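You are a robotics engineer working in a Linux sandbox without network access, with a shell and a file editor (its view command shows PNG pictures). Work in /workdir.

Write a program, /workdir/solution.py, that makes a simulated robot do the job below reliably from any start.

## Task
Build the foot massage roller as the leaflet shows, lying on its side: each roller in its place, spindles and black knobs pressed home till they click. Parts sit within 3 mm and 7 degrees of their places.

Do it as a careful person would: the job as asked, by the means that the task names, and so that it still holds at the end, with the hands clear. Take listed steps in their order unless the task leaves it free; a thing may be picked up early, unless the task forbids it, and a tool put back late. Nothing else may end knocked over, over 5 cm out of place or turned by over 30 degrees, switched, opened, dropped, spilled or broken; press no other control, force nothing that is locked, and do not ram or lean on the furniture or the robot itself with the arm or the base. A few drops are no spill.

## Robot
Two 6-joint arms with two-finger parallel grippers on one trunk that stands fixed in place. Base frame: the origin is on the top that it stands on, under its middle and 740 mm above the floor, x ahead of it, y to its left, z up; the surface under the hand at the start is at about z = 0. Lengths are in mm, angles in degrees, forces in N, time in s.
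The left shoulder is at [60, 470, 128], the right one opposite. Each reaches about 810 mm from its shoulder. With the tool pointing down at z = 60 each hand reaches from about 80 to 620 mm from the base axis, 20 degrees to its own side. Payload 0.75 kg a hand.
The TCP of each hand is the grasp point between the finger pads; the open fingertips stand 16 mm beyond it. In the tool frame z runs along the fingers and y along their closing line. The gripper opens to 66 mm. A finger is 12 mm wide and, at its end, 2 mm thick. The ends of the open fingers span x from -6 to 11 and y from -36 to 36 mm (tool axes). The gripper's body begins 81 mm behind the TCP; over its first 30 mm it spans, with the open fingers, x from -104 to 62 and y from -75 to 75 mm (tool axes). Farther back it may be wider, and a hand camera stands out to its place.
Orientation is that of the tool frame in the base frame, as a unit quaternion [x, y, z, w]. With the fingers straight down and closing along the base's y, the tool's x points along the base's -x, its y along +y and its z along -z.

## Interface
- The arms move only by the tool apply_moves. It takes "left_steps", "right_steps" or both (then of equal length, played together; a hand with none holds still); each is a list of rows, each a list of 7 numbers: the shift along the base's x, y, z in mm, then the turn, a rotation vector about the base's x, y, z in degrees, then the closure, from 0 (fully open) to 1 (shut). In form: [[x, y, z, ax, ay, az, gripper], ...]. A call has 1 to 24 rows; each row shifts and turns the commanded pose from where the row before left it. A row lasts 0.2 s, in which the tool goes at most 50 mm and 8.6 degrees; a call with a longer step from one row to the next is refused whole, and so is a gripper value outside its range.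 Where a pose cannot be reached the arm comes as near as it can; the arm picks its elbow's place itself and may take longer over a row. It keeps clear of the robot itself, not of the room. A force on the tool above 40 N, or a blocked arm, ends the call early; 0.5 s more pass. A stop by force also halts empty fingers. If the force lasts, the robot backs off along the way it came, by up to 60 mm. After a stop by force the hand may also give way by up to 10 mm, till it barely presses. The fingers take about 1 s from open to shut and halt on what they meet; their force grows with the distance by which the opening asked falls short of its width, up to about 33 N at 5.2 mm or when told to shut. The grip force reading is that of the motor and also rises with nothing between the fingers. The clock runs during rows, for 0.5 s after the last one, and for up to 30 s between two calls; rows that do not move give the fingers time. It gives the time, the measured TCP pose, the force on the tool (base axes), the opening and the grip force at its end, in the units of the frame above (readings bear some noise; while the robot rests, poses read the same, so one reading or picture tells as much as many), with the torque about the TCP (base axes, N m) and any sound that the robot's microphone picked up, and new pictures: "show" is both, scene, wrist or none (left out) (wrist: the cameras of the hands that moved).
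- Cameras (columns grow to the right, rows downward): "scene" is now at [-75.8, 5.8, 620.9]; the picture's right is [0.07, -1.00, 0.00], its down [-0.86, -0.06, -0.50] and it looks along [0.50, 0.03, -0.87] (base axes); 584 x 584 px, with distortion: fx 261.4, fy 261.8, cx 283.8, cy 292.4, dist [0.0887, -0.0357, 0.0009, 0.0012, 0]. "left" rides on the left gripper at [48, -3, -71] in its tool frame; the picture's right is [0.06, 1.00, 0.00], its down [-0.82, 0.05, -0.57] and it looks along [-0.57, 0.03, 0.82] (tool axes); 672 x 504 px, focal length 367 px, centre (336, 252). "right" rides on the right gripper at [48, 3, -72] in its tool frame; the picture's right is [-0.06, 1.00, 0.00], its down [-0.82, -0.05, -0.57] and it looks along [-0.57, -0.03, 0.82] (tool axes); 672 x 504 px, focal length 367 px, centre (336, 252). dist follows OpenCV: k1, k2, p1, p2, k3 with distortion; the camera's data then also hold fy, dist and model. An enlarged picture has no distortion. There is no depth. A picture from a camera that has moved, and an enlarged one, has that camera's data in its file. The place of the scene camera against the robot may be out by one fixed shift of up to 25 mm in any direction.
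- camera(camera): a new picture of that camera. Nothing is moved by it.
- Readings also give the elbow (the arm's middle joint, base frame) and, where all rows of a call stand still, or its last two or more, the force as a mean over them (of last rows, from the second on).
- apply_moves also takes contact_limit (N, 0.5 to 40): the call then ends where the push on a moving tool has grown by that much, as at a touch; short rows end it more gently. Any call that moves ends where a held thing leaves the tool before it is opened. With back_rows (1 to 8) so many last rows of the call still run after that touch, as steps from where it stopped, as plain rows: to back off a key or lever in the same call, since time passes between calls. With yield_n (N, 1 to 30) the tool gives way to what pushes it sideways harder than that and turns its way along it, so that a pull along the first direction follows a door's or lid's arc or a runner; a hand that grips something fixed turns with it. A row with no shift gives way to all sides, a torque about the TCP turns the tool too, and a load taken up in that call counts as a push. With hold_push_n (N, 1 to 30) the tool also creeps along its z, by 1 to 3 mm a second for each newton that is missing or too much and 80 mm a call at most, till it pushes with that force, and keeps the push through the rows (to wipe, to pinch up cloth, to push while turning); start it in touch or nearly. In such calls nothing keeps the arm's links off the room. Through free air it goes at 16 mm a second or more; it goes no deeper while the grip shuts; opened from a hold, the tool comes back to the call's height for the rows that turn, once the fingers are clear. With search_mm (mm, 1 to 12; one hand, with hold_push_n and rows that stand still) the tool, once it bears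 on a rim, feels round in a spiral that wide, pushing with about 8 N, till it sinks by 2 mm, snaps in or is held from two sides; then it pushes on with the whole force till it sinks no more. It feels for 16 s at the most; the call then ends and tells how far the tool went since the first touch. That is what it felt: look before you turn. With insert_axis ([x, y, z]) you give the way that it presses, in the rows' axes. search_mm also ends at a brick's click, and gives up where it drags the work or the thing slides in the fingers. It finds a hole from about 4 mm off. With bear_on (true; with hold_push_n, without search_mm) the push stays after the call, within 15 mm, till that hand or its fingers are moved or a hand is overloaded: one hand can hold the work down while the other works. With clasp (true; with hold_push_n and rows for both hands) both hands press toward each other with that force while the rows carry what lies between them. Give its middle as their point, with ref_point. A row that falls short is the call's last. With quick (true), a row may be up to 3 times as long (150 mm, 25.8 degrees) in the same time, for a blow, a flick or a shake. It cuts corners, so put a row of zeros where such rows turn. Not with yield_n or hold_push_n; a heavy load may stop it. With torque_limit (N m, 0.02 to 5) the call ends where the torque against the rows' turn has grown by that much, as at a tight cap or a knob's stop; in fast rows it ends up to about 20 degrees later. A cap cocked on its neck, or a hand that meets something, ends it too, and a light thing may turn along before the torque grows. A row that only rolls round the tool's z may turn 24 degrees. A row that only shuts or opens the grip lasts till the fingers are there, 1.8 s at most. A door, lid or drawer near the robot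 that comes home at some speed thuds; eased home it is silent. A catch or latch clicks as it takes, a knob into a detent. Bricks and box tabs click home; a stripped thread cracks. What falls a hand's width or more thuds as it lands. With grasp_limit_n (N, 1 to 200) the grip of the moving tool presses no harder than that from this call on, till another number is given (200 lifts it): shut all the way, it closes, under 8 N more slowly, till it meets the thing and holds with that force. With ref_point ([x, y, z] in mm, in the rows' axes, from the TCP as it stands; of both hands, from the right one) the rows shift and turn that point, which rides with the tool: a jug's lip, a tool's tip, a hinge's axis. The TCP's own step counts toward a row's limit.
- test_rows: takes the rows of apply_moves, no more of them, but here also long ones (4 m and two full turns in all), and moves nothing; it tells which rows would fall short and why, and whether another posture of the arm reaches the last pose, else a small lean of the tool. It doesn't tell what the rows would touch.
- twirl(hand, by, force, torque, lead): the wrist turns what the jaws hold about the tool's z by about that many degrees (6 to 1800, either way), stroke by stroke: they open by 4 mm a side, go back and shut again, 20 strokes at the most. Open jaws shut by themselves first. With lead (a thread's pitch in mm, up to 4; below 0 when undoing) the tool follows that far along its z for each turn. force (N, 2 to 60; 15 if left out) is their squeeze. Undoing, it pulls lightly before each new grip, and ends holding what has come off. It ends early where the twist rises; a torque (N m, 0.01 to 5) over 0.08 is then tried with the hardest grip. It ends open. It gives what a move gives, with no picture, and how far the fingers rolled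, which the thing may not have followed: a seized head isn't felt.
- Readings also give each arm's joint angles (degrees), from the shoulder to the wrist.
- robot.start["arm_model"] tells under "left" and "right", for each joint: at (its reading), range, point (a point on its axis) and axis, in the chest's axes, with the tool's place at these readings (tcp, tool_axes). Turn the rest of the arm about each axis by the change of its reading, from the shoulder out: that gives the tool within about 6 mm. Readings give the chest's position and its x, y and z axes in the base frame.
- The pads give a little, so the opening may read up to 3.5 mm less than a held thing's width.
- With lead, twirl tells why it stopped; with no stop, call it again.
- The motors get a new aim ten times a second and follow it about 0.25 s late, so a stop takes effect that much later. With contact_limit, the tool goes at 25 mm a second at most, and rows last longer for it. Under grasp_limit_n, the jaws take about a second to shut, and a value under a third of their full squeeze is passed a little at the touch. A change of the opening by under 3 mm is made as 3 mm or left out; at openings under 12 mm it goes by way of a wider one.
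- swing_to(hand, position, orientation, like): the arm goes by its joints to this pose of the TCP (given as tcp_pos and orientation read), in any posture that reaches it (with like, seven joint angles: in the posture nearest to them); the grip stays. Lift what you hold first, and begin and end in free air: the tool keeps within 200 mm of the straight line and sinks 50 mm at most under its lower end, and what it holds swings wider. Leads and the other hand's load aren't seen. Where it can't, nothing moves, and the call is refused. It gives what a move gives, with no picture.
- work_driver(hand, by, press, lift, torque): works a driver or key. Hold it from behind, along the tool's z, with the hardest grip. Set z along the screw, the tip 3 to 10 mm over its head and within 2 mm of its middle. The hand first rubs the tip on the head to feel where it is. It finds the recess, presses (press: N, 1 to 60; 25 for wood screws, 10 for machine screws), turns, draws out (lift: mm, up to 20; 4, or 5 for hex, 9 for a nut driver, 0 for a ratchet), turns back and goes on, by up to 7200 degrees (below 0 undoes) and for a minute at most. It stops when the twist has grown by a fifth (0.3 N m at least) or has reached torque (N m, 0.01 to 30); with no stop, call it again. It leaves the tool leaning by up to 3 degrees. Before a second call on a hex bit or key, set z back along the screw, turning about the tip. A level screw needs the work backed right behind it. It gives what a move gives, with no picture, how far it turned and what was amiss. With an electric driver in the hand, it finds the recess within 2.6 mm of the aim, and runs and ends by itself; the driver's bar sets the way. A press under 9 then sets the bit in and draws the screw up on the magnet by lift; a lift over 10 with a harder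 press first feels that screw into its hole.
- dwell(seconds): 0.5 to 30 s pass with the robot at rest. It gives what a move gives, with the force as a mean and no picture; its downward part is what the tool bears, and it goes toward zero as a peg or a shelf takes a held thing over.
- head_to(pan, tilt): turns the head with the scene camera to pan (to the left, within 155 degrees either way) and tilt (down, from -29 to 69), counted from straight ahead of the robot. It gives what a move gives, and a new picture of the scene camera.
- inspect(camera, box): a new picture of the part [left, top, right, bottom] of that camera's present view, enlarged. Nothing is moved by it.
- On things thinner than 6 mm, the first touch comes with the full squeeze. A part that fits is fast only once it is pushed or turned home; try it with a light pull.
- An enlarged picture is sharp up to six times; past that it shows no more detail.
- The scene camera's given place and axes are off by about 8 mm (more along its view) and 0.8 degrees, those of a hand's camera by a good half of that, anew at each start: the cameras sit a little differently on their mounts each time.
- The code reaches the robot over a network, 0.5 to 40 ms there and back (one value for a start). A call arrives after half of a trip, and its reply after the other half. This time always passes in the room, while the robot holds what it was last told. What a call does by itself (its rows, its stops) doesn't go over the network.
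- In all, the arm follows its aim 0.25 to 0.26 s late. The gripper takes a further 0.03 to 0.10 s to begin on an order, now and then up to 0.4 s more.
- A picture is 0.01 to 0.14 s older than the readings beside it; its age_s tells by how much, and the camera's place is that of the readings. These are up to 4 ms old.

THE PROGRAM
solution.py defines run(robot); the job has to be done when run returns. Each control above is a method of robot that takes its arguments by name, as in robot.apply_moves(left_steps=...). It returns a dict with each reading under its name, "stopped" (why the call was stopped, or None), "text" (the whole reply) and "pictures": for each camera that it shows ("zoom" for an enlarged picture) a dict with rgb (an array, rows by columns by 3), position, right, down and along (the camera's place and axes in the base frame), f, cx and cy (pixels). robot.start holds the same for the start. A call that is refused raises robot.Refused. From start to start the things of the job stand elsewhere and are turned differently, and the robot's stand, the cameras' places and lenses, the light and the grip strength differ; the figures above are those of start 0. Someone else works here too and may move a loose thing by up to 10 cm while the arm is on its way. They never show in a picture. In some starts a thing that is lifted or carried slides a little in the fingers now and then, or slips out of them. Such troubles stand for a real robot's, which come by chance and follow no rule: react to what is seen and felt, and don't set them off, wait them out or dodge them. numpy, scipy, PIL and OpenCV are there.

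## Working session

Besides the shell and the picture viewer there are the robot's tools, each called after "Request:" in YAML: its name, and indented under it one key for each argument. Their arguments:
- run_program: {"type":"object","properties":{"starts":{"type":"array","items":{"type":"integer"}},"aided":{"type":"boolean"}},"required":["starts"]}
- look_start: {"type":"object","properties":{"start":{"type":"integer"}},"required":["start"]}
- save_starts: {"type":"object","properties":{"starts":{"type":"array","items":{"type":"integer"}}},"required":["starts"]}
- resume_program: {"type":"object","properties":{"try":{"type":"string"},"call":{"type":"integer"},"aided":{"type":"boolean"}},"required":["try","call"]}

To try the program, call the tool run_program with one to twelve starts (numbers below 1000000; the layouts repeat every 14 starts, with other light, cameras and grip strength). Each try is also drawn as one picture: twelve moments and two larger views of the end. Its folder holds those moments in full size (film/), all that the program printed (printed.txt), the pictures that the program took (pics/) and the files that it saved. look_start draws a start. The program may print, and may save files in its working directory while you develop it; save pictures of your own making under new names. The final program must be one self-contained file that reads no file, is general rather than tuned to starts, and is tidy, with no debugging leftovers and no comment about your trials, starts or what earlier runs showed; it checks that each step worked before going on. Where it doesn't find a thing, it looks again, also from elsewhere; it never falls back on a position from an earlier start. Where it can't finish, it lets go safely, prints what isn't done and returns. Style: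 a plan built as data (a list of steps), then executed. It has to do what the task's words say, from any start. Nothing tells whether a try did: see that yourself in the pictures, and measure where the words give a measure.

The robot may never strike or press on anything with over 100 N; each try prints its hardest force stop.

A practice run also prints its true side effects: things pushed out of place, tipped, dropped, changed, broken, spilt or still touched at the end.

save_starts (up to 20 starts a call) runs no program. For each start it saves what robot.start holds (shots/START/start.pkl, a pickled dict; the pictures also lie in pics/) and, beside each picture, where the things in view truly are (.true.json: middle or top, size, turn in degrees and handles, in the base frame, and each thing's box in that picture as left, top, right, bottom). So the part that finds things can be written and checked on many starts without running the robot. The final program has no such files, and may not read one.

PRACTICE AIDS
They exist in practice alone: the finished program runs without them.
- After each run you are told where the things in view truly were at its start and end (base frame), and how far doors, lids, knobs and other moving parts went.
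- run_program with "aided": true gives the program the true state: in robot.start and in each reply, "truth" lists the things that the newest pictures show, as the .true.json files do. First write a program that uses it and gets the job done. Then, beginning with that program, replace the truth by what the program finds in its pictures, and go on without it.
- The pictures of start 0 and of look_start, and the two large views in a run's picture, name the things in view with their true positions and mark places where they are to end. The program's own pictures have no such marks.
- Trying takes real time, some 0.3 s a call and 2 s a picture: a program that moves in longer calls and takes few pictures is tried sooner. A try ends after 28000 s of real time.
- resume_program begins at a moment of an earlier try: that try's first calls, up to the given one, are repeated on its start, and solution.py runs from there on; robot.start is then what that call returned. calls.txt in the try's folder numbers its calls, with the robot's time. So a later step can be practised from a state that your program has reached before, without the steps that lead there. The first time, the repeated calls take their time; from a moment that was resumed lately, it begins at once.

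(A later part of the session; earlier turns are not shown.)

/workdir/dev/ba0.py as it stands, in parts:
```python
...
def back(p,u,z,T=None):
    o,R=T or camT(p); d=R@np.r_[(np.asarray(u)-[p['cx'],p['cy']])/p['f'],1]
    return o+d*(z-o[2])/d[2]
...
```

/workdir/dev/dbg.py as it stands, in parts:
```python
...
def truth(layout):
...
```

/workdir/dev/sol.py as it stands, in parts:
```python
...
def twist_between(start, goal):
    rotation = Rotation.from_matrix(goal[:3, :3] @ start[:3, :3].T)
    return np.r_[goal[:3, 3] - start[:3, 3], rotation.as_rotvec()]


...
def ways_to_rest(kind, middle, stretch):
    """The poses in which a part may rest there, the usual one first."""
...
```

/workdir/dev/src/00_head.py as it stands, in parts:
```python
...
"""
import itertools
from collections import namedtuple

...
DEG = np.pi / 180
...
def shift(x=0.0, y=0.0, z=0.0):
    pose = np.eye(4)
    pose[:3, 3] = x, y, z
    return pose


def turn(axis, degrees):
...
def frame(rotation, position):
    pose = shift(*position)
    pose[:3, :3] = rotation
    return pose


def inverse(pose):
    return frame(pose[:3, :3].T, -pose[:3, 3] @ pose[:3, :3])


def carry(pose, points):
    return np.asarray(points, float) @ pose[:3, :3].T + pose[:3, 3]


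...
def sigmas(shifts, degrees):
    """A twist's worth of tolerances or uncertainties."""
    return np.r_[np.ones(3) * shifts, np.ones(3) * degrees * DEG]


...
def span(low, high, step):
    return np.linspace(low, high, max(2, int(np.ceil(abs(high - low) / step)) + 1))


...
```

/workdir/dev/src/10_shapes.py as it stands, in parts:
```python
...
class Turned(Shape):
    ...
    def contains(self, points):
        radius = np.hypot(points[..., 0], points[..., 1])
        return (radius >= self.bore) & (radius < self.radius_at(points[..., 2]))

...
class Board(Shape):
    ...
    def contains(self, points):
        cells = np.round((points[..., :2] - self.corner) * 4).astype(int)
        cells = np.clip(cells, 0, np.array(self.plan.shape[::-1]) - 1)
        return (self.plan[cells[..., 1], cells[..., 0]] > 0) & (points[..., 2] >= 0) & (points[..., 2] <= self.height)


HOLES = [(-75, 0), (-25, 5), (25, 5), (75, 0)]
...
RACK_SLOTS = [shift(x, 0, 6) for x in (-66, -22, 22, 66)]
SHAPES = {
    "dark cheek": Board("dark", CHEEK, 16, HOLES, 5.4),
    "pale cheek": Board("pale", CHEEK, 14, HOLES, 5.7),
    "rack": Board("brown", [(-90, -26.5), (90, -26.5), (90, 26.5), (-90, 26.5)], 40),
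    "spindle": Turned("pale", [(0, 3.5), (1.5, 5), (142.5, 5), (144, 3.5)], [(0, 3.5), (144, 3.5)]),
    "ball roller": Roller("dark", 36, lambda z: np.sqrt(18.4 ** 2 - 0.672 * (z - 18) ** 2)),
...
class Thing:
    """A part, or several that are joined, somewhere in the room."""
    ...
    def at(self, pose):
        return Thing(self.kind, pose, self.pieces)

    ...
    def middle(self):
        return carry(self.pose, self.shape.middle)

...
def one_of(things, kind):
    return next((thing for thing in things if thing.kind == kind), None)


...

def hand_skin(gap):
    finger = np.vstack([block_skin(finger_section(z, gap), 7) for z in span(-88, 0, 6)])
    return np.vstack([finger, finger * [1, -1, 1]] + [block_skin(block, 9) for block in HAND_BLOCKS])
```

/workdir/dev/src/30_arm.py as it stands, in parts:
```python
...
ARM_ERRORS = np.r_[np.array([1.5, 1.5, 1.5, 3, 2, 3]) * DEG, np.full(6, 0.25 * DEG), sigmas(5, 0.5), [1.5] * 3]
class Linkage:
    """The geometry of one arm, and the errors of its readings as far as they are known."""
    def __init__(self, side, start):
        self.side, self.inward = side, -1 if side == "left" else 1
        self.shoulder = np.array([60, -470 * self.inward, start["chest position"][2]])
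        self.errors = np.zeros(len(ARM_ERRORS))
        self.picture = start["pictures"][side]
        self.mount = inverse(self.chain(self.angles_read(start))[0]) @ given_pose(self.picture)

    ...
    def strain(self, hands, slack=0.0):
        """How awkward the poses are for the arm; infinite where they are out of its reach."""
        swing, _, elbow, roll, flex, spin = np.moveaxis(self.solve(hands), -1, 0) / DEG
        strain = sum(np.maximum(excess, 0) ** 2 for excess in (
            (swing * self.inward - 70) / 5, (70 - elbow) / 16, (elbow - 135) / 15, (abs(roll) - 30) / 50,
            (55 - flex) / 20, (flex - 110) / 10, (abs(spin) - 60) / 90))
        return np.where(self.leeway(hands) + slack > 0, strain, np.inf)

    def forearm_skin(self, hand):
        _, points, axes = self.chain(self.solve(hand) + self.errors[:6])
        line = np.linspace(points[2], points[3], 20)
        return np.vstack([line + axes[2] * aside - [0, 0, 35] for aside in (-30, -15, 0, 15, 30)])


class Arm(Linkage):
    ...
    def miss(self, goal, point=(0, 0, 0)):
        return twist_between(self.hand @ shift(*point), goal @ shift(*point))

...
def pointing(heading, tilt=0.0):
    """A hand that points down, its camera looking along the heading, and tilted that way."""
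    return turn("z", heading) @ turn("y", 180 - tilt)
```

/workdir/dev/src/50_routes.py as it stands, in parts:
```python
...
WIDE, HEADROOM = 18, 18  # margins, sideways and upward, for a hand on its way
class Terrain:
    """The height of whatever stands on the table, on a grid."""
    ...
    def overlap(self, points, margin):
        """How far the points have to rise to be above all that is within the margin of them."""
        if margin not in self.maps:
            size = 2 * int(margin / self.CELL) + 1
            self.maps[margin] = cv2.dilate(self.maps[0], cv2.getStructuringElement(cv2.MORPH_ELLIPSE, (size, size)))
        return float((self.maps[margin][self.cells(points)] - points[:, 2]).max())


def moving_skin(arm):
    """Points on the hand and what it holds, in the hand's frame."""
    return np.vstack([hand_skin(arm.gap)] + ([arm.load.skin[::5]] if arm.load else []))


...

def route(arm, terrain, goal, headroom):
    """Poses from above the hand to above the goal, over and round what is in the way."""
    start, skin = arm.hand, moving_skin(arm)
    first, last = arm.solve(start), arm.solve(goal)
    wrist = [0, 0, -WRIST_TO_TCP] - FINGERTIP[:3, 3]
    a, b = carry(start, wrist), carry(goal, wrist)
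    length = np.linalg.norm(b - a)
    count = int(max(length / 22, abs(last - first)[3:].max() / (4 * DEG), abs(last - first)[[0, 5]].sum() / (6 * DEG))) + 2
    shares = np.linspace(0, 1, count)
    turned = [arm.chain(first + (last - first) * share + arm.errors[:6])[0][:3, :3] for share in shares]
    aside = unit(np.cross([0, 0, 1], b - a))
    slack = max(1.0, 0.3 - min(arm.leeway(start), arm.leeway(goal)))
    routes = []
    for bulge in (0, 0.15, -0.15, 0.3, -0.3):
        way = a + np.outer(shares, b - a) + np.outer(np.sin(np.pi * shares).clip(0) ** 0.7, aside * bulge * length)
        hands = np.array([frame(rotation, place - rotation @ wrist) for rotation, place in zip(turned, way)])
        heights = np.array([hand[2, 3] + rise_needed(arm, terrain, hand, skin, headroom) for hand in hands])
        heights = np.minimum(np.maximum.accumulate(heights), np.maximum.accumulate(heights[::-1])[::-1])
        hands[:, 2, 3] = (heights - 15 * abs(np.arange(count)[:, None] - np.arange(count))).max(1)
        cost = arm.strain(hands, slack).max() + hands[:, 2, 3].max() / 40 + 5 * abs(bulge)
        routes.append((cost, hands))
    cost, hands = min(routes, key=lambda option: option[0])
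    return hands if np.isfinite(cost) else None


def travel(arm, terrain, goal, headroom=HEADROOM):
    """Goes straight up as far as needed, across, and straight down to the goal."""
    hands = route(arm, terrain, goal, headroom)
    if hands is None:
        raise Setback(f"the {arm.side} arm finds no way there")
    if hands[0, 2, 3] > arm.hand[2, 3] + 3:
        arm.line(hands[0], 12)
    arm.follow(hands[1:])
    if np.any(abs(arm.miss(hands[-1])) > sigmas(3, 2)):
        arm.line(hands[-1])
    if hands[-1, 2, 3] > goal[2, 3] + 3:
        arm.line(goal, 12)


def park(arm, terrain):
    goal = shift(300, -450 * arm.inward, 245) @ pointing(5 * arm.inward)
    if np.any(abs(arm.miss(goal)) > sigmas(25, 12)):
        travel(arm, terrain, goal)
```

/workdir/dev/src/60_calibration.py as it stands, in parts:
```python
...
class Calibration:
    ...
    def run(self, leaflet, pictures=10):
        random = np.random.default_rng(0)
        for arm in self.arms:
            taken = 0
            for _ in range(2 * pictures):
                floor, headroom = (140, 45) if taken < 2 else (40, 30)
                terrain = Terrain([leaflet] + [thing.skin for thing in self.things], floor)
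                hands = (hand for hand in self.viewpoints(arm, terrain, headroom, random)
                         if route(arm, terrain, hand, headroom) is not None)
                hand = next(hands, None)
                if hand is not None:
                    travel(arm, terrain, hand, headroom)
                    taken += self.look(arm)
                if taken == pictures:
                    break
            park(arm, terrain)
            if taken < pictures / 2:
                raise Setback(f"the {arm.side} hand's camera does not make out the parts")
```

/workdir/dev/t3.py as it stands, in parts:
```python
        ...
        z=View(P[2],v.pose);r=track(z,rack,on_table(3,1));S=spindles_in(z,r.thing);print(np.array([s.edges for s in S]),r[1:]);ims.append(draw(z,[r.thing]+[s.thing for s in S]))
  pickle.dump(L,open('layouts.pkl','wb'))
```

Request:
run_program:
  starts: [0,1,2]

```text
start 0: the program ran to its end; ended at 11 s after 7 calls; force stops 0; side effects: none; picture: runs/027_start0/film.png
truly, at the start (base frame, mm): dark cheek middle [242.0, 9.0, 8.0], turned -96.0 degrees; pale cheek middle [130.0, 3.0, 7.0], turned -86.0 degrees; ball roller middle [153.0, 159.0, 18.0], turned -69.0 degrees; ribbed roller middle [81.0, 200.0, 18.0], turned -96.0 degrees; ball roller middle [183.0, 381.0, 18.0], turned -92.0 degrees; ribbed roller middle [235.0, -130.0, 18.0], turned -108.0 degrees; studded roller middle [55.0, 262.0, 18.0], turned -114.0 degrees; ribbed roller middle [248.0, 188.0, 18.0], turned -68.0 degrees; spool roller middle [99.0, -160.0, 27.0], turned -112.0 degrees; spool roller middle [127.0, -300.0, 27.0], turned -117.0 degrees; studded roller middle [-15.0, -129.0, 18.0], turned -88.0 degrees; ball roller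 middle [251.0, -198.0, 18.0], turned -98.0 degrees; studded roller middle [183.0, -234.0, 18.0], turned -85.0 degrees; wooden spindle middle [349.0, 325.0, 78.0], turned -94.0 degrees; end knob middle [352.0, -105.0, 10.0], turned -111.0 degrees; wooden spindle middle [346.0, 281.0, 78.0], turned -94.0 degrees
truly, at the end (base frame, mm): dark cheek middle [242.0, 9.0, 8.0], turned -96.0 degrees; pale cheek middle [130.0, 3.0, 7.0], turned -86.0 degrees; ball roller middle [153.0, 159.0, 18.0], turned -69.0 degrees; ribbed roller middle [81.0, 200.0, 18.0], turned -96.0 degrees; ball roller middle [183.0, 381.0, 18.0], turned -92.0 degrees; ribbed roller middle [235.0, -130.0, 18.0], turned -108.0 degrees; studded roller middle [55.0, 262.0, 18.0], turned -114.0 degrees; ribbed roller middle [248.0, 188.0, 18.0], turned -68.0 degrees; spool roller middle [99.0, -160.0, 27.0], turned -112.0 degrees; spool roller middle [127.0, -300.0, 27.0], turned -117.0 degrees; studded roller middle [-15.0, -129.0, 18.0], turned -88.0 degrees; ball roller middle [251.0, -198.0, 18.0], turned -98.0 degrees; studded roller middle [183.0, -234.0, 18.0], turned -85.0 degrees; wooden spindle middle [349.0, 325.0, 78.0], turned -94.0 degrees; end knob middle [352.0, -105.0, 10.0], turned -111.0 degrees; wooden spindle middle [346.0, 281.0, 78.0], turned -94.0 degrees
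22 []

start 1: the program ran to its end; ended at 10 s after 7 calls; force stops 0; side effects: none; picture: runs/027_start1/film.png
truly, at the start (base frame, mm): dark cheek middle [234.0, -5.0, 8.0], turned -96.0 degrees; pale cheek middle [97.0, 17.0, 7.0], turned -93.0 degrees; ball roller middle [110.0, 186.0, 18.0], turned -108.0 degrees; ribbed roller middle [207.0, 135.0, 18.0], turned -69.0 degrees; ball roller middle [122.0, 342.0, 18.0], turned -106.0 degrees; ribbed roller middle [232.0, -159.0, 18.0], turned -125.0 degrees; studded roller middle [133.0, 274.0, 18.0], turned -88.0 degrees; ribbed roller middle [209.0, 206.0, 18.0], turned -101.0 degrees; spool roller middle [96.0, -164.0, 27.0], turned -81.0 degrees; spool roller middle [17.0, -277.0, 27.0], turned -117.0 degrees; studded roller middle [10.0, -111.0, 18.0], turned -114.0 degrees; ball roller middle [190.0, -235.0, 18.0], turned -101.0 degrees; studded roller middle [181.0, -322.0, 18.0], turned -88.0 degrees; wooden spindle middle [299.0, 300.0, 78.0], turned -80.0 degrees; end knob middle [368.0, -61.0, 10.0], turned -115.0 degrees; wooden spindle middle [306.0, 257.0, 78.0], turned -80.0 degrees
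truly, at the end (base frame, mm): dark cheek middle [234.0, -5.0, 8.0], turned -96.0 degrees; pale cheek middle [97.0, 17.0, 7.0], turned -93.0 degrees; ball roller middle [110.0, 186.0, 18.0], turned -108.0 degrees; ribbed roller middle [207.0, 135.0, 18.0], turned -69.0 degrees; ball roller middle [122.0, 342.0, 18.0], turned -106.0 degrees; ribbed roller middle [232.0, -159.0, 18.0], turned -125.0 degrees; studded roller middle [133.0, 274.0, 18.0], turned -88.0 degrees; ribbed roller middle [209.0, 206.0, 18.0], turned -101.0 degrees; spool roller middle [96.0, -164.0, 27.0], turned -81.0 degrees; spool roller middle [17.0, -277.0, 27.0], turned -117.0 degrees; studded roller middle [10.0, -111.0, 18.0], turned -114.0 degrees; ball roller middle [190.0, -235.0, 18.0], turned -101.0 degrees; studded roller middle [181.0, -322.0, 18.0], turned -88.0 degrees; wooden spindle middle [299.0, 300.0, 78.0], turned -80.0 degrees; end knob middle [368.0, -61.0, 10.0], turned -115.0 degrees; wooden spindle middle [306.0, 257.0, 78.0], turned -80.0 degrees
22 []

start 2: the program ran to its end; ended at 11 s after 7 calls; force stops 0; side effects: none; picture: runs/027_start2/film.png
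truly, at the start (base frame, mm): dark cheek middle [198.0, 13.0, 8.0], turned -83.0 degrees; pale cheek middle [107.0, 42.0, 7.0], turned -86.0 degrees; ball roller middle [279.0, 299.0, 18.0], turned -83.0 degrees; ribbed roller middle [113.0, 208.0, 18.0], turned -92.0 degrees; ball roller middle [22.0, 303.0, 18.0], turned -117.0 degrees; ribbed roller middle [221.0, -154.0, 18.0], turned -80.0 degrees; studded roller middle [170.0, 279.0, 18.0], turned -100.0 degrees; ribbed roller middle [212.0, 157.0, 18.0], turned -67.0 degrees; spool roller middle [156.0, -137.0, 27.0], turned -83.0 degrees; spool roller middle [130.0, -323.0, 27.0], turned -114.0 degrees; studded roller middle [73.0, -242.0, 18.0], turned -89.0 degrees; ball roller middle [239.0, -224.0, 18.0], turned -72.0 degrees; studded roller middle [227.0, -342.0, 18.0], turned -82.0 degrees; end knob middle [339.0, -48.0, 10.0], turned -86.0 degrees; wooden spindle middle [360.0, 304.0, 78.0], turned -92.0 degrees; end knob middle [341.0, -181.0, 10.0], turned -96.0 degrees
truly, at the end (base frame, mm): dark cheek middle [198.0, 13.0, 8.0], turned -83.0 degrees; pale cheek middle [107.0, 42.0, 7.0], turned -86.0 degrees; ball roller middle [279.0, 299.0, 18.0], turned -83.0 degrees; ribbed roller middle [113.0, 208.0, 18.0], turned -92.0 degrees; ball roller middle [22.0, 303.0, 18.0], turned -117.0 degrees; ribbed roller middle [221.0, -154.0, 18.0], turned -80.0 degrees; studded roller middle [170.0, 279.0, 18.0], turned -100.0 degrees; ribbed roller middle [212.0, 157.0, 18.0], turned -67.0 degrees; spool roller middle [156.0, -137.0, 27.0], turned -83.0 degrees; spool roller middle [130.0, -323.0, 27.0], turned -114.0 degrees; studded roller middle [73.0, -242.0, 18.0], turned -89.0 degrees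; ball roller middle [239.0, -224.0, 18.0], turned -72.0 degrees; studded roller middle [227.0, -342.0, 18.0], turned -82.0 degrees; wooden spindle middle [361.0, 348.0, 78.0], turned -92.0 degrees; end knob middle [339.0, -48.0, 10.0], turned -86.0 degrees; wooden spindle middle [360.0, 304.0, 78.0], turned -92.0 degrees
22 []
```

```bash
cd /workdir/dev && python3 - <<'E'
p='/workdir/dev/src/50_routes.py';s=open(p).read()
s=s.replace('''def route(arm, terrain, goal, headroom):
    """Poses from above the hand to above the goal, over and round what is in the way."""
    start, skin = arm.hand, moving_skin(arm)
''','''def route(arm, terrain, start, goal, skin, headroom=HEADROOM):
    """Poses from above the start to above the goal, over and round what is in the way."""
''')
s=s.replace("hands = route(arm, terrain, goal, headroom)","hands = route(arm, terrain, arm.hand, goal, moving_skin(arm.gap, arm.load), headroom)")
s=s.replace('''def moving_skin(arm):
    """Points on the hand and what it holds, in the hand's frame."""
    return np.vstack([hand_skin(arm.gap)] + ([arm.load.skin[::5]] if arm.load else []))
''','''def moving_skin(gap, load=None):
    """Points on the hand and what it holds, in the hand's frame."""
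    return np.vstack([hand_skin(gap)] + ([load.skin[::5]] if load else []))
''')
s=s.replace('''def park(arm, terrain):
    goal = shift(300, -450 * arm.inward, 245) @ pointing(5 * arm.inward)
    if np.any(abs(arm.miss(goal)) > sigmas(25, 12)):
        travel(arm, terrain, goal)
''','''def park(arm, terrain):
    if np.any(abs(arm.miss(arm.berth)) > sigmas(25, 12)):
        travel(arm, terrain, arm.berth)
''')
open(p,'w').write(s)
p='/workdir/dev/src/30_arm.py';s=open(p).read()
s=s.replace('''        self.errors = np.zeros(len(ARM_ERRORS))
''','''        self.berth = shift(300, -450 * self.inward, 245) @ pointing(5 * self.inward)
        self.errors = np.zeros(len(ARM_ERRORS))
''')
open(p,'w').write(s)
p='/workdir/dev/src/60_calibration.py';s=open(p).read()
s=s.replace("if route(arm, terrain, hand, headroom) is not None)","if route(arm, terrain, arm.hand, hand, hand_skin(arm.gap), headroom) is not None)")
open(p,'w').write(s)
p='/workdir/dev/src/10_shapes.py';s=open(p).read()
s=s.replace('def hand_skin(gap):','@functools.lru_cache(64)\ndef hand_skin(gap):')
open(p,'w').write(s)
p='/workdir/dev/src/00_head.py';s=open(p).read()
s=s.replace('import itertools\n','import functools\nimport itertools\n')
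open(p,'w').write(s)
E
cat > src/70_planning.py <<'E'


# ---------------------------------------------------------------- choosing how to move a part

Grip = namedtuple("Grip", "height depth width")  # where on the part, and how far the fingers reach past that
GRIPS = {
    "spindle": Grip(102, 6, 10), "knob": Grip(9, 4, 24), "pale cheek": Grip(9, 4, 43),
    "ball roller": Grip(18, 6, 37), "ribbed roller": Grip(18, 6, 34),
    "studded roller": Grip(18, 6, 34), "spool roller": Grip(27, 4, 32)}
PLAY_TO_TAKE, PLAY_TO_LEAVE = 14, 8  # how much wider than the part the fingers open
STAND_OFF = 70  # how far from a part the hand stops to look at it
LONGEST_SLIDE = 48  # how far a roller may slide down its spindle by itself
RELAY_COST = 6

Leg = namedtuple("Leg", "arm thing hold seat")


class Seat(namedtuple("Seat", "host place entry")):
    """A place for a part, on a host or on the table, and how far above it the part meets its guide."""

    @property
    def pose(self):
        return self.host.pose @ self.place if self.host else self.place


@functools.lru_cache(None)
def holds(kind):
    """Poses of the hand on a part, in the part's frame, each with its cost."""
    grip, options = GRIPS[kind], []
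    if kind == "pale cheek":
        ways = [(x, 2.5, heading, grip.depth) for x in (0, 20, -20, 40, -40) for heading in (0, 180)]
    else:
        ways = [(0, 0, 0, depth) for depth in ([grip.depth, 1.5] if kind == "spindle" else [grip.depth])]
    tilts = [-50, -35, -20, 0, 10, 20, 30, 40, 48, 55, 61] + [125, 145, 165] * (kind == "knob")
    for (x, y, heading, depth), tilt in itertools.product(ways, tilts):
        hold = shift(x, y, grip.height) @ pointing(heading, tilt) @ shift(z=depth)
        if not SHAPES[kind].contains(carry(shift(z=-3) @ hold, hand_skin(grip.width + PLAY_TO_TAKE))).any():
            options.append((hold, abs(x) / 15 + 2 * (depth < grip.depth) + 2.5 * (tilt < 0)))
    return options


def stances(thing, hold, skews=(0,)):
    """Poses that are as good as the part's own for a hand that holds it so, and their costs.

    A board that is taken askew turns straight as the fingers shut.
    """
    if isinstance(thing.shape, Board):
        pivot = shift(*hold[:3, 3])
        return np.array([thing.pose @ pivot @ turn("z", skew) @ inverse(pivot) for skew in skews]), np.abs(skews) / 4
    if abs(thing.pose[2, 2]) > 0.9:
        poses = [thing.pose @ turn("z", spin) for spin in range(0, 360, 10)]
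    else:
        ends = [thing.pose] + [thing.pose @ shift(z=thing.shape.height) @ turn("y", 180)] * (thing.kind != "knob")
        closing = np.arctan2(hold[1, 1], hold[0, 1])
        poses = [pose @ turn("z", (np.arctan2(pose[2, 1], pose[2, 0]) - closing) / DEG + side)
                 for pose in ends for side in (90, -90)]
    return np.array(poses), np.zeros(len(poses))


def awkwardness(arm, hands, rise, back=0):
    """The cost of working in these poses, and of rising or backing off from them."""
    lean = np.arccos(np.clip(-hands[:, 2, 2], -1, 1)) / DEG
    strains = arm.strain(hands), arm.strain(shift(z=rise) @ hands, 1), arm.strain(hands @ shift(z=-back), 1)
    return np.where(lean < 64, (lean / 50) ** 2 + np.dot([0.6, 0.2, 0.2], strains), np.inf)


def swept_by(arm, hand, gap):
    """Points on the hand and forearm, lowered the more, the farther they are from the fingertips."""
    skin = hand_skin(gap)
    points = carry(hand, skin) - np.outer(np.linalg.norm(skin[:, ::2], axis=1), [0, 0, 0.04])
    return np.vstack([points, arm.forearm_skin(hand)])


def tightness(terrain, points):
    return next((cost for margin, cost in ((16, 0), (8, 0.8), (4, 3)) if terrain.overlap(points, margin) < -0.3), np.inf)


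def cheapest(costs, extra):
    """The least of costs[k] + extra(k), and its k; extra is slow and never below zero."""
    best = np.inf, None
    for k in np.argsort(costs):
        if costs[k] >= best[0]:
            break
        best = min(best, (costs[k] + extra(k), k), key=lambda option: option[0])
    return best


def way_to_take(arm, terrain, thing, hold):
    """The cost of taking the part by that hold, and the stance for it."""
    poses, costs = stances(thing, hold, (0, 6, -6, 12, -12))
    hands, gap = poses @ hold, GRIPS[thing.kind].width + PLAY_TO_TAKE

    def extra(k):
        points = swept_by(arm, hands[k], gap)
        return tightness(terrain, np.vstack([points - back * hands[k, :3, 2] for back in span(0, STAND_OFF, 24)]))

    cost, k = cheapest(costs + awkwardness(arm, hands, 65, STAND_OFF), extra)
    return cost, None if k is None else poses[k]


def way_to_put(arm, terrain, kind, seat, hold):
    """The cost of seating a part that is held so, and the pose in which the hand lets go of it."""
    hands = stances(Thing(kind, seat.pose), hold)[0] @ hold
    slides = np.zeros(len(hands))

    def extra(k):
        points = swept_by(arm, hands[k], GRIPS[kind].width + PLAY_TO_LEAVE)
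        if not (seat.host and "roller" in kind):
            return tightness(terrain, points)
        slides[k] = max(0, terrain.overlap(points, 8) + 2)
        return slides[k] / 25 if slides[k] < min(LONGEST_SLIDE, seat.entry - 24) else np.inf

    cost, k = cheapest(awkwardness(arm, hands, seat.entry + 30), extra)
    return cost, None if k is None else shift(z=slides[k]) @ hands[k]


def passable(leg, terrain):
    """Whether the arm finds a way from its berth to the part, on to its seat, and back."""
    arm, thing, hold, seat = leg
    gap, grasp = GRIPS[thing.kind].width, thing.pose @ hold
    over_seat = shift(z=seat.entry + 20) @ stances_hand(arm, terrain, thing.kind, seat, hold)
    trips = ((arm.berth, grasp @ shift(z=-STAND_OFF), None), (grasp, over_seat, thing.at(inverse(hold))), (over_seat, arm.berth, None))
    return all(route(arm, terrain, start, goal, moving_skin(gap, load)) is not None for start, goal, load in trips)


def stances_hand(arm, terrain, kind, seat, hold):
    hand = way_to_put(arm, terrain, kind, seat, hold)[1]
    return shift(z=seat.pose[2, 3] - (hand @ inverse(hold))[2, 3]) @ hand if seat.host else hand


class Choices:
    """The costs of moving one kind of part, for every arm and hold."""

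    def __init__(self, arms, kind):
        self.kind, self.ways = kind, [(arm, hold, cost) for arm in arms for hold, cost in holds(kind)]

    def taking(self, terrain, pose):
        return np.array([way_to_take(arm, terrain, Thing(self.kind, pose), hold)[0] + cost for arm, hold, cost in self.ways])

    def putting(self, terrain, seat):
        return np.array([way_to_put(arm, terrain, self.kind, seat, hold)[0] for arm, hold, _ in self.ways])

    def first_passable(self, terrain, thing, seats, costs):
        """The cost and the leg of the cheapest move that can be made; costs has a row for each seat."""
        for index in np.argsort(costs, axis=None)[:60]:
            row, way = np.unravel_index(index, costs.shape)
            if np.isfinite(costs[row, way]):
                arm, hold, _ = self.ways[way]
                leg = Leg(arm, thing.at(way_to_take(arm, terrain, thing, hold)[1]), hold, seats[row])
                if passable(leg, terrain):
                    return costs[row, way], leg
        return np.inf, None

    def direct(self, terrain, thing, goal):
        costs = self.taking(terrain, thing.pose) + self.putting(terrain, goal)
        return self.first_passable(terrain, thing, [goal], costs[None])

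    def by_relay(self, terrain, thing, goal, spots, later):
        """The first leg of a move by way of one or two of the spots; later is the terrain for the legs after it."""
        taking = np.array([self.taking(later, spot.pose) for spot in spots])
        putting = np.array([self.putting(terrain, spot) for spot in spots])
        to_go = (taking + self.putting(later, goal)).min(1)
        to_go = np.minimum(to_go, RELAY_COST + (taking[:, None] + putting + to_go[:, None]).min((1, 2)))
        costs = self.taking(terrain, thing.pose) + putting + to_go[:, None] + RELAY_COST
        return self.first_passable(terrain, thing, spots, costs)


def free_spots(kind, things, terrain, corners, count=30):
    """Seats where a part of that kind may be set aside."""
    random, spots = np.random.default_rng(0), []
    rack = one_of(things, "rack")
    if kind == "spindle" and rack:
        spots = [Seat(rack, slot, SHAPES["rack"].height - slot[2, 3]) for slot in RACK_SLOTS
                 if terrain.overlap(carry(rack.pose @ slot, [[0, 0, 50]]), 4) < 0]
    outline = corners[:, :2].astype(np.float32)
    for _ in range(600):
        rests = ways_to_rest(kind, random.uniform((130, -330), (360, 330)), random.uniform(0, 360))
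        pose = rests[1] if kind == "knob" and random.random() < 0.5 else rests[0]
        footprint = Thing(kind, pose).skin[::7] * [1, 1, 0]
        inside = cv2.pointPolygonTest(outline, tuple(pose[:2, 3]), True) > 110
        if inside and len(spots) < count and terrain.overlap(footprint, 26) < 1:
            spots.append(Seat(None, pose, 0))
    return spots
E
cat > t12.py <<'E'
from dbg import *
L=pickle.load(open('layouts.pkl','rb'))
COLS_=[["ball roller","ribbed roller","ball roller"],["ribbed roller","studded roller","ribbed roller"],["spool roller"]*2,["studded roller","ball roller","studded roller"]]
steps=[("spindle",shift(*HOLES[c],5.5),10.5) for c in range(4)]
for layer in range(3):
    for c,col in enumerate(COLS_):
        if layer<len(col):
            z=16+layer*SHAPES[col[0]].height;steps.append((col[layer],shift(*HOLES[c],z),148-z))
steps+=[("pale cheek",shift(z=124),24)]+[("knob",shift(*HOLES[c],138),10) for c in range(4)]
def desc(leg):
    H=leg.thing.pose@leg.hold;t=np.arctan2(-leg.hold[2,0]*0-leg.hold[2,0],-leg.hold[2,2])/DEG
    return f"{leg.arm.side[0]}{t:.0f}"
for n in map(int,sys.argv[1:]):
    st,T,leaf,corners=L[n];T=[Thing(*x) for x in T];arms=[Linkage(s,st) for s in('left','right')];t0=time.time();out=[]
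    A=T[0];full=Thing(A.kind,A.pose,A.pieces+[(SHAPES[k],p) for k,p,_ in steps[:15]])
    def terr(without,A): return Terrain([leaf,A.skin]+[t.skin for t in T[1:] if t is not without])
    for th in list(T[1:]):
        if th.kind in('rack','spindle'): continue
        C=Choices(arms,th.kind);now=C.taking(terr(th,A),th.pose).min();then=C.taking(terr(th,full),th.pose).min()
        if then>now+2:
            k,p,e=[s for s in steps if s[0]==th.kind][-1];B=Thing(A.kind,A.pose,A.pieces+[(SHAPES[k],p) for k,p,_ in steps[:[i for i,s in enumerate(steps) if s[0]==th.kind][-1]]])
            c,leg=C.by_relay(terr(th,A),th,Seat(B,p,e),free_spots(th.kind,T,terr(th,A),corners),terr(th,B))
            out.append(f"CLEAR {th.kind[:4]} {now:.1f}/{then:.1f} {c:.1f} {leg and desc(leg)} {leg and leg.seat.pose[:2,3].round()};")
            if leg: T[T.index(th)]=th.at(leg.seat.pose)
    for k,p,e in steps:
        C=Choices(arms,k);goal=Seat(A,p,e)
        for hop in range(3):
            opts=[(*C.direct(terr(th,A),th,goal),th) for th in T if th.kind==k]
            c,leg,th=min(opts,key=lambda o:o[0])
            if c>RELAY_COST+3:
                opts+=[(*C.by_relay(terr(th,A),th,goal,free_spots(k,T,terr(th,A),corners),terr(th,A)),th) for th in T if th.kind==k]
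                c,leg,th=min(opts,key=lambda o:o[0])
            if leg is None: out.append(f"{k[:4]}:FAIL{th.middle[:2].round()}");T.remove(th);break
            if leg.seat is goal:
                h=way_to_put(leg.arm,terr(th,A),k,goal,leg.hold)[1];sl=(h@inverse(leg.hold))[2,3]-goal.pose[2,3]
                out.append(f"{k[:4]}:{desc(leg)}/{c:.1f}"+(f"v{sl:.0f}" if sl>1 else ''));T.remove(th);break
            out.append(f"RELAY({desc(leg)}/{c:.1f})");T[T.index(th)]=th.at(leg.seat.pose)
        A=Thing(A.kind,A.pose,A.pieces+[(SHAPES[k],p)])
    print(n,f"{time.time()-t0:.0f}s",' '.join(out),flush=True)
E
python3 build.py; sed -i 's/02\[46\]_/02[467]_/' t3.py; python3 t3.py >/dev/null; (python3 t12.py 0 1 2 3 4 5 6 > o1.txt 2>&1 & python3 t12.py 7 8 9 10 11 12 13 > o2.txt 2>&1; wait); cat o1.txt o2.txt
```

```text
1352 lines
0 18s CLEAR pale 5.1/inf 15.7 r30 [ 258. -322.]; spin:l0/0.0 spin:l0/0.0 spin:l10/0.1 spin:l10/0.4 ball:l0/1.6v38 ribb:l0/1.6v39 spoo:r10/2.2v36 stud:r0/1.6v38 ribb:l20/0.9 stud:l20/2.2v19 spoo:r20/0.5 ball:r0/0.1v2 ball:l0/1.6 ribb:r20/1.4 stud:r55/4.7 pale:r10/1.3 knob:r30/2.2 knob:r20/1.4 knob:r10/1.1 knob:r0/1.0
1 24s spin:l0/0.0 spin:l0/0.0 spin:l10/0.3 spin:l20/1.6 ball:l30/1.7v8 ribb:l0/1.8v39 spoo:r20/2.9v44 stud:r0/2.4v38 ribb:l10/0.3v2 stud:l0/1.1v3 spoo:r30/3.4 ball:r0/0.2v2 ball:l0/1.5 ribb:r10/0.3 stud:r48/3.8 pale:FAIL[91.  5.] knob:r20/1.3 knob:r10/1.0 knob:r0/0.8 knob:r0/0.9
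2 23s spin:l10/0.1 spin:l10/1.0 spin:l20/1.5 spin:l30/5.3 ball:l30/1.9v8 ribb:l10/2.9v47 spoo:r10/2.5v36 stud:r30/2.1v8 ribb:l20/0.7 stud:l10/1.7v11 spoo:r20/2.0 ball:r10/0.4v2 ball:l40/3.2 ribb:r20/0.8v4 stud:r0/1.2 pale:FAIL[83. 28.] knob:l20/1.2 knob:r20/1.4 knob:r20/1.4 knob:r0/1.3
3 29s CLEAR ribb 0.0/2.2 6.0 l0 [345. 121.]; spin:l0/0.0 spin:l0/0.0 spin:l10/0.1 spin:l10/0.7 ball:l0/1.6v38 ribb:l0/1.6v39 spoo:r30/4.5v48 stud:r0/1.6v38 ribb:l20/0.7 stud:l0/0.4v3 spoo:r30/2.1 ball:r0/0.1v2 ball:l0/0.5 ribb:r20/0.6 stud:r0/0.2 pale:FAIL[115.  -2.] knob:l30/1.7 knob:r20/1.3 knob:r10/0.9 knob:r0/0.8
4 36s spin:r30/1.2 spin:r30/2.0 spin:r30/3.8 spin:r40/6.5 ball:r30/1.7v8 ribb:FAIL[207.  96.] spoo:l55/4.4v8 stud:l30/1.7v8 ribb:r30/1.2 stud:FAIL[ 263. -237.] spoo:l20/2.9v21 ball:l20/0.7v2 ball:r30/1.6 ribb:l30/2.0v27 stud:l20/2.2 pale:FAIL[296. -28.] knob:l30/2.3 knob:l30/2.4 knob:l30/2.9 knob:l40/4.8
5 28s CLEAR ribb 1.8/4.9 9.7 l48 [356. 222.]; spin:l10/0.1 spin:l10/0.1 spin:l10/0.2 spin:l20/1.3 ball:l0/1.7v38 ribb:l0/1.8v39 spoo:r0/1.8v28 stud:r0/1.9v38 ribb:l20/0.7 stud:r30/3.3v43 spoo:r48/4.3 ball:r0/0.2v2 ball:l0/0.8 ribb:r10/0.4 stud:l40/3.6v7 pale:FAIL[ 85. -77.] knob:r20/1.9 knob:r10/1.4 knob:r0/0.9 knob:r30/1.9
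6 25s CLEAR pale 2.4/4.8 19.8 l20 [346.  85.]; spin:l0/0.0 spin:l0/0.0 spin:l0/0.1 spin:l10/0.3 ball:l0/1.7v38 ribb:l0/1.6v39 spoo:r10/2.9v36 stud:r30/1.5v8 ribb:l30/1.5 stud:l0/1.1v3 spoo:r61/7.6v32 ball:r0/0.2v2 ball:l40/3.1 ribb:r20/0.8 stud:r20/0.9 pale:l0/10.0 knob:r30/2.4 knob:r20/1.7 knob:r10/1.4 knob:r0/1.1
7 25s spin:l0/0.0 spin:l0/0.0 spin:l10/0.1 spin:l20/1.3 ball:l0/1.6v38 ribb:l0/1.7v39 spoo:r30/5.3v48 stud:r0/1.5v38 ribb:l20/1.0 stud:l0/1.0v3 spoo:r40/2.8 ball:r0/0.1v2 ball:l30/1.6 ribb:r10/0.4 stud:r30/1.3 pale:FAIL[117.  14.] knob:r20/1.5 knob:r10/1.1 knob:r0/0.9 knob:l30/1.7
8 19s spin:l0/0.0 spin:l0/0.0 spin:l10/0.2 spin:l20/1.6 ball:l0/1.6v38 ribb:l0/1.8v39 spoo:r20/2.5v44 stud:r0/1.8v38 ribb:l10/0.4v2 stud:l10/1.7v9 spoo:r10/1.9 ball:r0/0.2v2 ball:l0/1.9 ribb:r20/0.6 stud:r30/1.7 pale:r40/7.3 knob:r30/1.9 knob:r20/1.5 knob:r10/1.1 knob:FAIL[207. -51.]
9 24s spin:l0/0.0 spin:l0/0.0 spin:l10/0.1 spin:l10/0.4 ball:l0/1.6v38 ribb:l0/2.2v39 spoo:r20/3.7v44 stud:r30/1.7v8 ribb:l20/0.7 stud:r20/2.5v20 spoo:r30/1.4 ball:r0/0.1v2 ball:l30/2.9 ribb:r20/0.6 stud:l40/3.3v22 pale:FAIL[103.  -7.] knob:r30/2.0 knob:r20/1.4 knob:r10/0.9 knob:r20/2.0
10 23s spin:l0/0.0 spin:l0/0.0 spin:l0/0.0 spin:l10/0.1 ball:l30/1.6v8 ribb:l0/1.7v39 spoo:r55/4.6v2 stud:r30/2.4v23 ribb:l20/0.4 stud:l20/2.2v19 spoo:r40/3.7v33 ball:l0/1.7v3 ball:l0/1.2 ribb:l0/0.5 stud:r40/2.5 pale:FAIL[ 96. 137.] knob:l0/0.8 knob:l20/1.3 knob:r30/2.0 knob:r20/1.9
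11 22s spin:l0/0.0 spin:l10/0.1 spin:l10/0.5 spin:l20/1.9 ball:l0/1.6v38 ribb:l0/1.9v39 spoo:r48/4.1v9 stud:r0/2.3v38 ribb:l20/0.6 stud:l10/0.9v11 spoo:r48/4.1 ball:r0/0.3v2 ball:l30/1.9 ribb:l20/0.6 stud:r40/2.5 pale:FAIL[104. -23.] knob:r20/1.3 knob:r10/1.0 knob:r0/1.0 knob:r0/1.0
12 23s CLEAR pale 4.9/inf inf None None; spin:l0/0.0 spin:l10/0.1 spin:l20/1.2 spin:l20/3.3 ball:l30/1.5v8 ribb:r0/1.7v38 spoo:r48/3.7v9 stud:r10/2.1v38 ribb:l0/0.2v2 stud:l10/1.1v11 spoo:r48/3.4 ball:r0/0.1v2 ball:l30/1.6 ribb:l20/0.6 stud:r20/1.1 pale:FAIL[118. -11.] knob:r20/1.4 knob:r10/1.1 knob:r0/0.9 knob:r0/0.9
13 37s CLEAR ribb 1.3/inf 11.1 l48 [284. 142.]; CLEAR knob 1.0/inf 10.6 l30 [158. 286.]; spin:r30/1.2 spin:r40/2.2 spin:r40/2.7 spin:r55/5.0 ball:r30/1.8v8 ribb:FAIL[ 234. -144.] spoo:l55/4.2v8 stud:l30/2.1v8 ribb:r30/1.6 stud:r20/3.0v42 spoo:l20/1.9v21 ball:l20/0.7 ball:r20/0.7 ribb:l20/2.1v18 stud:l20/1.2 RELAY(r0/13.3) pale:l40/6.4 knob:l30/2.7 knob:l30/3.1 knob:l30/3.1 knob:l48/4.1
```

```bash
cd /workdir/dev && python3 - <<'E'
s=open('t12.py').read()
s=s.replace('''for n in map(int,sys.argv[1:]):
    st,T,leaf,corners=L[n];T=[Thing(*x) for x in T];''','''def load(n):
    st,T,leaf,corners=L[n];T=[Thing(*x) for x in T];tr=truth(n);A=[];B=[]
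    for t in T:
        c=[x for x in tr if x.kind==t.kind and np.linalg.norm(x.middle-t.middle)<35]
        if c and t.kind!='spindle': A.append(t.middle[:2]);B.append(min(c,key=lambda x:np.linalg.norm(x.middle-t.middle)).middle[:2])
    M=np.linalg.lstsq(np.c_[A,np.ones(len(A))],np.array(B),rcond=None)[0];ang=np.arctan2(M[0,1]-M[1,0],M[0,0]+M[1,1])/DEG
    d=lambda p:np.r_[np.r_[p[:2],1]@M-p[:2],0]
    T=[t.at(shift(*d(t.middle))@t.pose@turn('z',ang*t.upright)) for t in T]
    return st,T,leaf+d(leaf[0]),corners
for n in map(int,sys.argv[1:] if __name__=='__main__' else []):
    st,T,leaf,corners=load(n);''')
open('t12.py','w').write(s)
E
cat > t13.py <<'E'
from t12 import *
for n in (4,13):
    st,T,leaf,corners=load(n);arms=[Linkage(s,st) for s in('left','right')];A=T[0]
    A=Thing(A.kind,A.pose,A.pieces+[(SHAPES[k],p) for k,p,_ in steps[:5]]);k,p,e=steps[5];goal=Seat(A,p,e);print(n,goal.pose[:3,3])
    terr=Terrain([leaf,A.skin]+[t.skin for t in T[1:]])
    for arm in arms:
      for hold,c in holds(k)[3:]:
        hands=stances(Thing(k,goal.pose),hold)[0]@hold;aw=awkwardness(arm,hands,e+30);ok=np.isfinite(aw)
        sl=[[round(terr.overlap(swept_by(arm,h,42),m)) for h in hands[ok]] for m in (8,4)]
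        print(arm.side,round(np.arctan2(-hold[2,0],-hold[2,2])/DEG),aw[ok].round(1),sl)
E
python3 t13.py
```

```text
4 [116.23  -1.86  16.  ]
left 0 [] [[], []]
left 10 [] [[], []]
left 20 [] [[], []]
left 30 [1.9 1.3 0.9 0.7 0.6 0.6 0.6 1.1] [[106, 101, 92, 98, 105, 106, 102, 97], [102, 91, 87, 82, 95, 102, 98, 92]]
left 40 [2.6 1.5 1.2 1.  1.  1.  1.  1.4 2.1 3.7] [[110, 104, 90, 97, 106, 110, 106, 103, 99, 95], [105, 89, 85, 80, 101, 106, 106, 99, 96, 92]]
left 48 [2.  1.5 1.5 1.5 1.5 1.6 2.  2.8 4.5] [[106, 87, 93, 108, 112, 110, 107, 105, 103], [91, 82, 86, 92, 110, 110, 107, 104, 99]]
left 55 [2.5 1.9 1.9 2.  2.1 2.3 2.7 3.6] [[103, 88, 97, 111, 115, 113, 111, 111], [89, 12, 83, 102, 113, 113, 111, 109]]
left 61 [3.  2.3 2.3 2.4 2.6 2.9 3.3 4.2] [[104, 20, 94, 114, 117, 115, 115, 114], [86, 13, -2, 95, 115, 115, 114, 112]]
right 0 [] [[], []]
right 10 [] [[], []]
right 20 [] [[], []]
right 30 [1.5 0.8 0.6 0.6 0.6 0.7 1.  1.4 2.2] [[88, 94, 98, 105, 106, 101, 92, 98, 105], [85, 90, 97, 101, 102, 91, 87, 82, 95]]
right 40 [2.9 1.7 1.2 1.  1.  1.  1.1 1.2 1.7] [[62, 98, 101, 105, 108, 110, 104, 90, 97], [56, 95, 98, 103, 106, 105, 89, 85, 80]]
right 48 [3.6 2.5 1.8 1.6 1.5 1.5 1.5 1.6 2.3] [[63, 104, 107, 110, 111, 112, 106, 87, 93], [58, 102, 104, 107, 110, 108, 91, 82, 86]]
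right 55 [4.4 3.2 2.5 2.2 2.  1.9 1.9 2.  2.9] [[99, 109, 111, 113, 115, 115, 103, 88, 97], [51, 107, 109, 111, 113, 108, 89, 12, 83]]
right 61 [3.8 3.1 2.8 2.5 2.4 2.3 2.3] [[112, 114, 115, 117, 117, 104, 20], [111, 112, 114, 115, 110, 86, 13]]
13 [136.62 -26.57  16.  ]
left 0 [] [[], []]
left 10 [] [[], []]
left 20 [2.4 1.7 1.2 0.9 0.8 0.8] [[97, 93, 95, 102, 102, 97], [90, 84, 88, 92, 97, 89]]
left 30 [1.5 1.  0.7 0.5 0.5 0.5 0.9 1.7] [[92, 95, 105, 106, 102, 97, 92, 86], [82, 87, 98, 102, 101, 94, 90, 83]]
left 40 [2.1 1.3 1.1 1.  0.9 1.  1.4 2.2] [[90, 97, 108, 110, 108, 105, 99, 96], [79, 85, 97, 106, 105, 101, 98, 94]]
left 48 [2.8 1.7 1.5 1.4 1.5 1.6 2.2 3.1] [[91, 95, 111, 112, 111, 108, 105, 103], [76, 82, 99, 110, 110, 107, 104, 99]]
left 55 [3.4 2.1 1.9 1.9 2.1 2.3 2.8 4. ] [[88, 92, 113, 115, 113, 111, 109, 107], [14, 78, 97, 113, 113, 111, 109, 106]]
left 61 [4.  2.4 2.3 2.4 2.6 2.9 3.5] [[21, 94, 115, 117, 115, 114, 114], [15, 2, 99, 115, 115, 114, 112]]
right 0 [] [[], []]
right 10 [] [[], []]
right 20 [1.1 0.6 0.4 0.4 0.4 0.5 0.6 0.9 1.2 1.7] [[79, 83, 89, 99, 102, 97, 93, 95, 102, 102], [74, 79, 84, 94, 97, 90, 84, 88, 92, 97]]
right 30 [1.9 1.1 0.7 0.5 0.5 0.6 0.7 0.8 0.9 1.2 1.7] [[82, 88, 92, 98, 102, 105, 98, 92, 95, 105, 106], [56, 85, 88, 94, 102, 101, 90, 82, 87, 98, 102]]
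right 40 [2.8 1.9 1.3 1.1 1.  1.1 1.1 1.2 1.3 1.8] [[92, 98, 101, 106, 108, 108, 101, 90, 97, 108], [56, 95, 98, 103, 106, 106, 93, 79, 85, 97]]
right 48 [3.9 2.7 2.  1.7 1.6 1.5 1.5 1.5 1.7] [[94, 104, 107, 110, 112, 112, 99, 91, 95], [58, 102, 104, 107, 110, 108, 86, 76, 82]]
right 55 [3.3 2.6 2.3 2.1 2.  1.9 1.9 2.1] [[109, 111, 113, 115, 115, 106, 88, 92], [107, 109, 111, 113, 111, 88, 14, 78]]
right 61 [4.  3.3 2.9 2.6 2.4 2.3 2.3 2.6] [[112, 114, 115, 117, 117, 104, 21, 94], [111, 112, 114, 115, 114, 84, 15, 2]]
```

```bash
cd /workdir/dev && cat > t13.py <<'E'
from t12 import *
import sol
for n in range(14):
    st,T,leaf,corners=load(n);arms=[Linkage(s,st) for s in('left','right')];A=T[0]
    full=Thing(A.kind,A.pose,A.pieces+[(SHAPES[k],p) for k,p,_ in steps[:15]])
    th=T[1] if n not in (4,13) else T[0]
    terrs={'bare':Terrain([leaf]),'now':Terrain([leaf]+[t.skin for t in T if t is not th]),'then':Terrain([leaf,full.skin]+[t.skin for t in T[2:] if t.kind in('knob','rack')])}
    out=[]
    for name,terr in terrs.items():
      res=[]
      for ax,y,w in((0,2.5,43),(25,2.3,43),(50,1.8,42),(81,-5.5,51)):
        best=(np.inf,)
        GRIPS['pale cheek']=Grip(9,4,w)
        for arm,sx,hd,tilt in itertools.product(arms,(1,-1),(0,180),(0,10,20,30,40,48,55)):
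            hold=shift(sx*ax,y,9)@pointing(hd,tilt)@shift(z=4)
            if SHAPES['pale cheek'].contains(carry(shift(z=-3) @ hold, hand_skin(w+14))).any(): continue
            c,p=way_to_take(arm,terr,Thing('pale cheek',th.pose),hold)
            if c<best[0]: best=(c,f"{c:.1f}{arm.side[0]}{tilt}s{abs(twist_between(th.pose,p)[5]/DEG):.0f}")
        res.append(best[-1] if len(best)>1 else '-')
      out.append(name+' '+' '.join(f"{r:10}" for r in res))
    print(f"{n:2}",th.middle[:2].round(),'|'.join(out))
E
python3 t13.py
```

```text
 0 [134.   3.] bare 5.4r30s12  4.5r30s6   4.6r20s12  4.5r20s12 |now 5.4r30s12  4.5r30s6   4.6r20s12  5.3r20s12 |then -          -          -          7.5r40s12 
 1 [101.  16.] bare -          -          -          -         |now -          -          -          -         |then -          -          -          -         
 2 [110.  42.] bare -          8.7r48s12  -          -         |now -          -          -          -         |then -          -          -          -         
 3 [111.  -9.] bare -          -          -          -         |now -          -          -          -         |then -          -          -          -         
 4 [120.  23.] bare 9.2r48s12  -          -          5.8r30s12 |now 12.2r48s12 -          -          -         |then -          -          -          -         
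 5 [105. -75.] bare -          -          7.8r40s12  8.4r40s12 |now -          -          -          -         |then -          -          7.8r40s12  8.4r40s12 
 6 [164.  42.] bare 0.7l10s0   0.4l10s0   0.2l10s0   0.2l0s0   |now 0.7l10s0   0.4l10s0   0.2l10s0   0.2l0s0   |then 1.5l10s0   1.2l10s0   1.2l0s0    4.2l40s0  
 7 [104.  18.] bare -          -          -          -         |now -          -          -          -         |then -          -          -          -         
 8 [124.  44.] bare 6.7r40s12  6.5r40s12  5.4r30s12  5.5r30s12 |now 6.7r40s12  6.5r40s12  5.4r30s12  -         |then 6.7r40s12  6.5r40s12  5.4r30s12  5.5r30s12 
 9 [106. -20.] bare -          -          -          -         |now -          -          -          -         |then -          -          -          -         
10 [ 92. 150.] bare -          -          -          -         |now -          -          -          -         |then -          -          -          -         
11 [ 93. -24.] bare -          -          -          -         |now -          -          -          -         |then -          -          -          -         
12 [120. -10.] bare 4.8r30s12  3.7r30s6   2.6r30s0   1.7r20s0  |now 4.8r30s12  3.7r30s6   2.6r30s0   1.7r20s0  |then -          -          -          -         
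13 [143.  -2.] bare 5.5l30s12  5.4l30s12  4.6l20s12  1.9l20s0  |now 5.5l30s12  5.4l30s12  4.6l20s12  2.7l20s0  |then -          -          -          10.7l48s12
```

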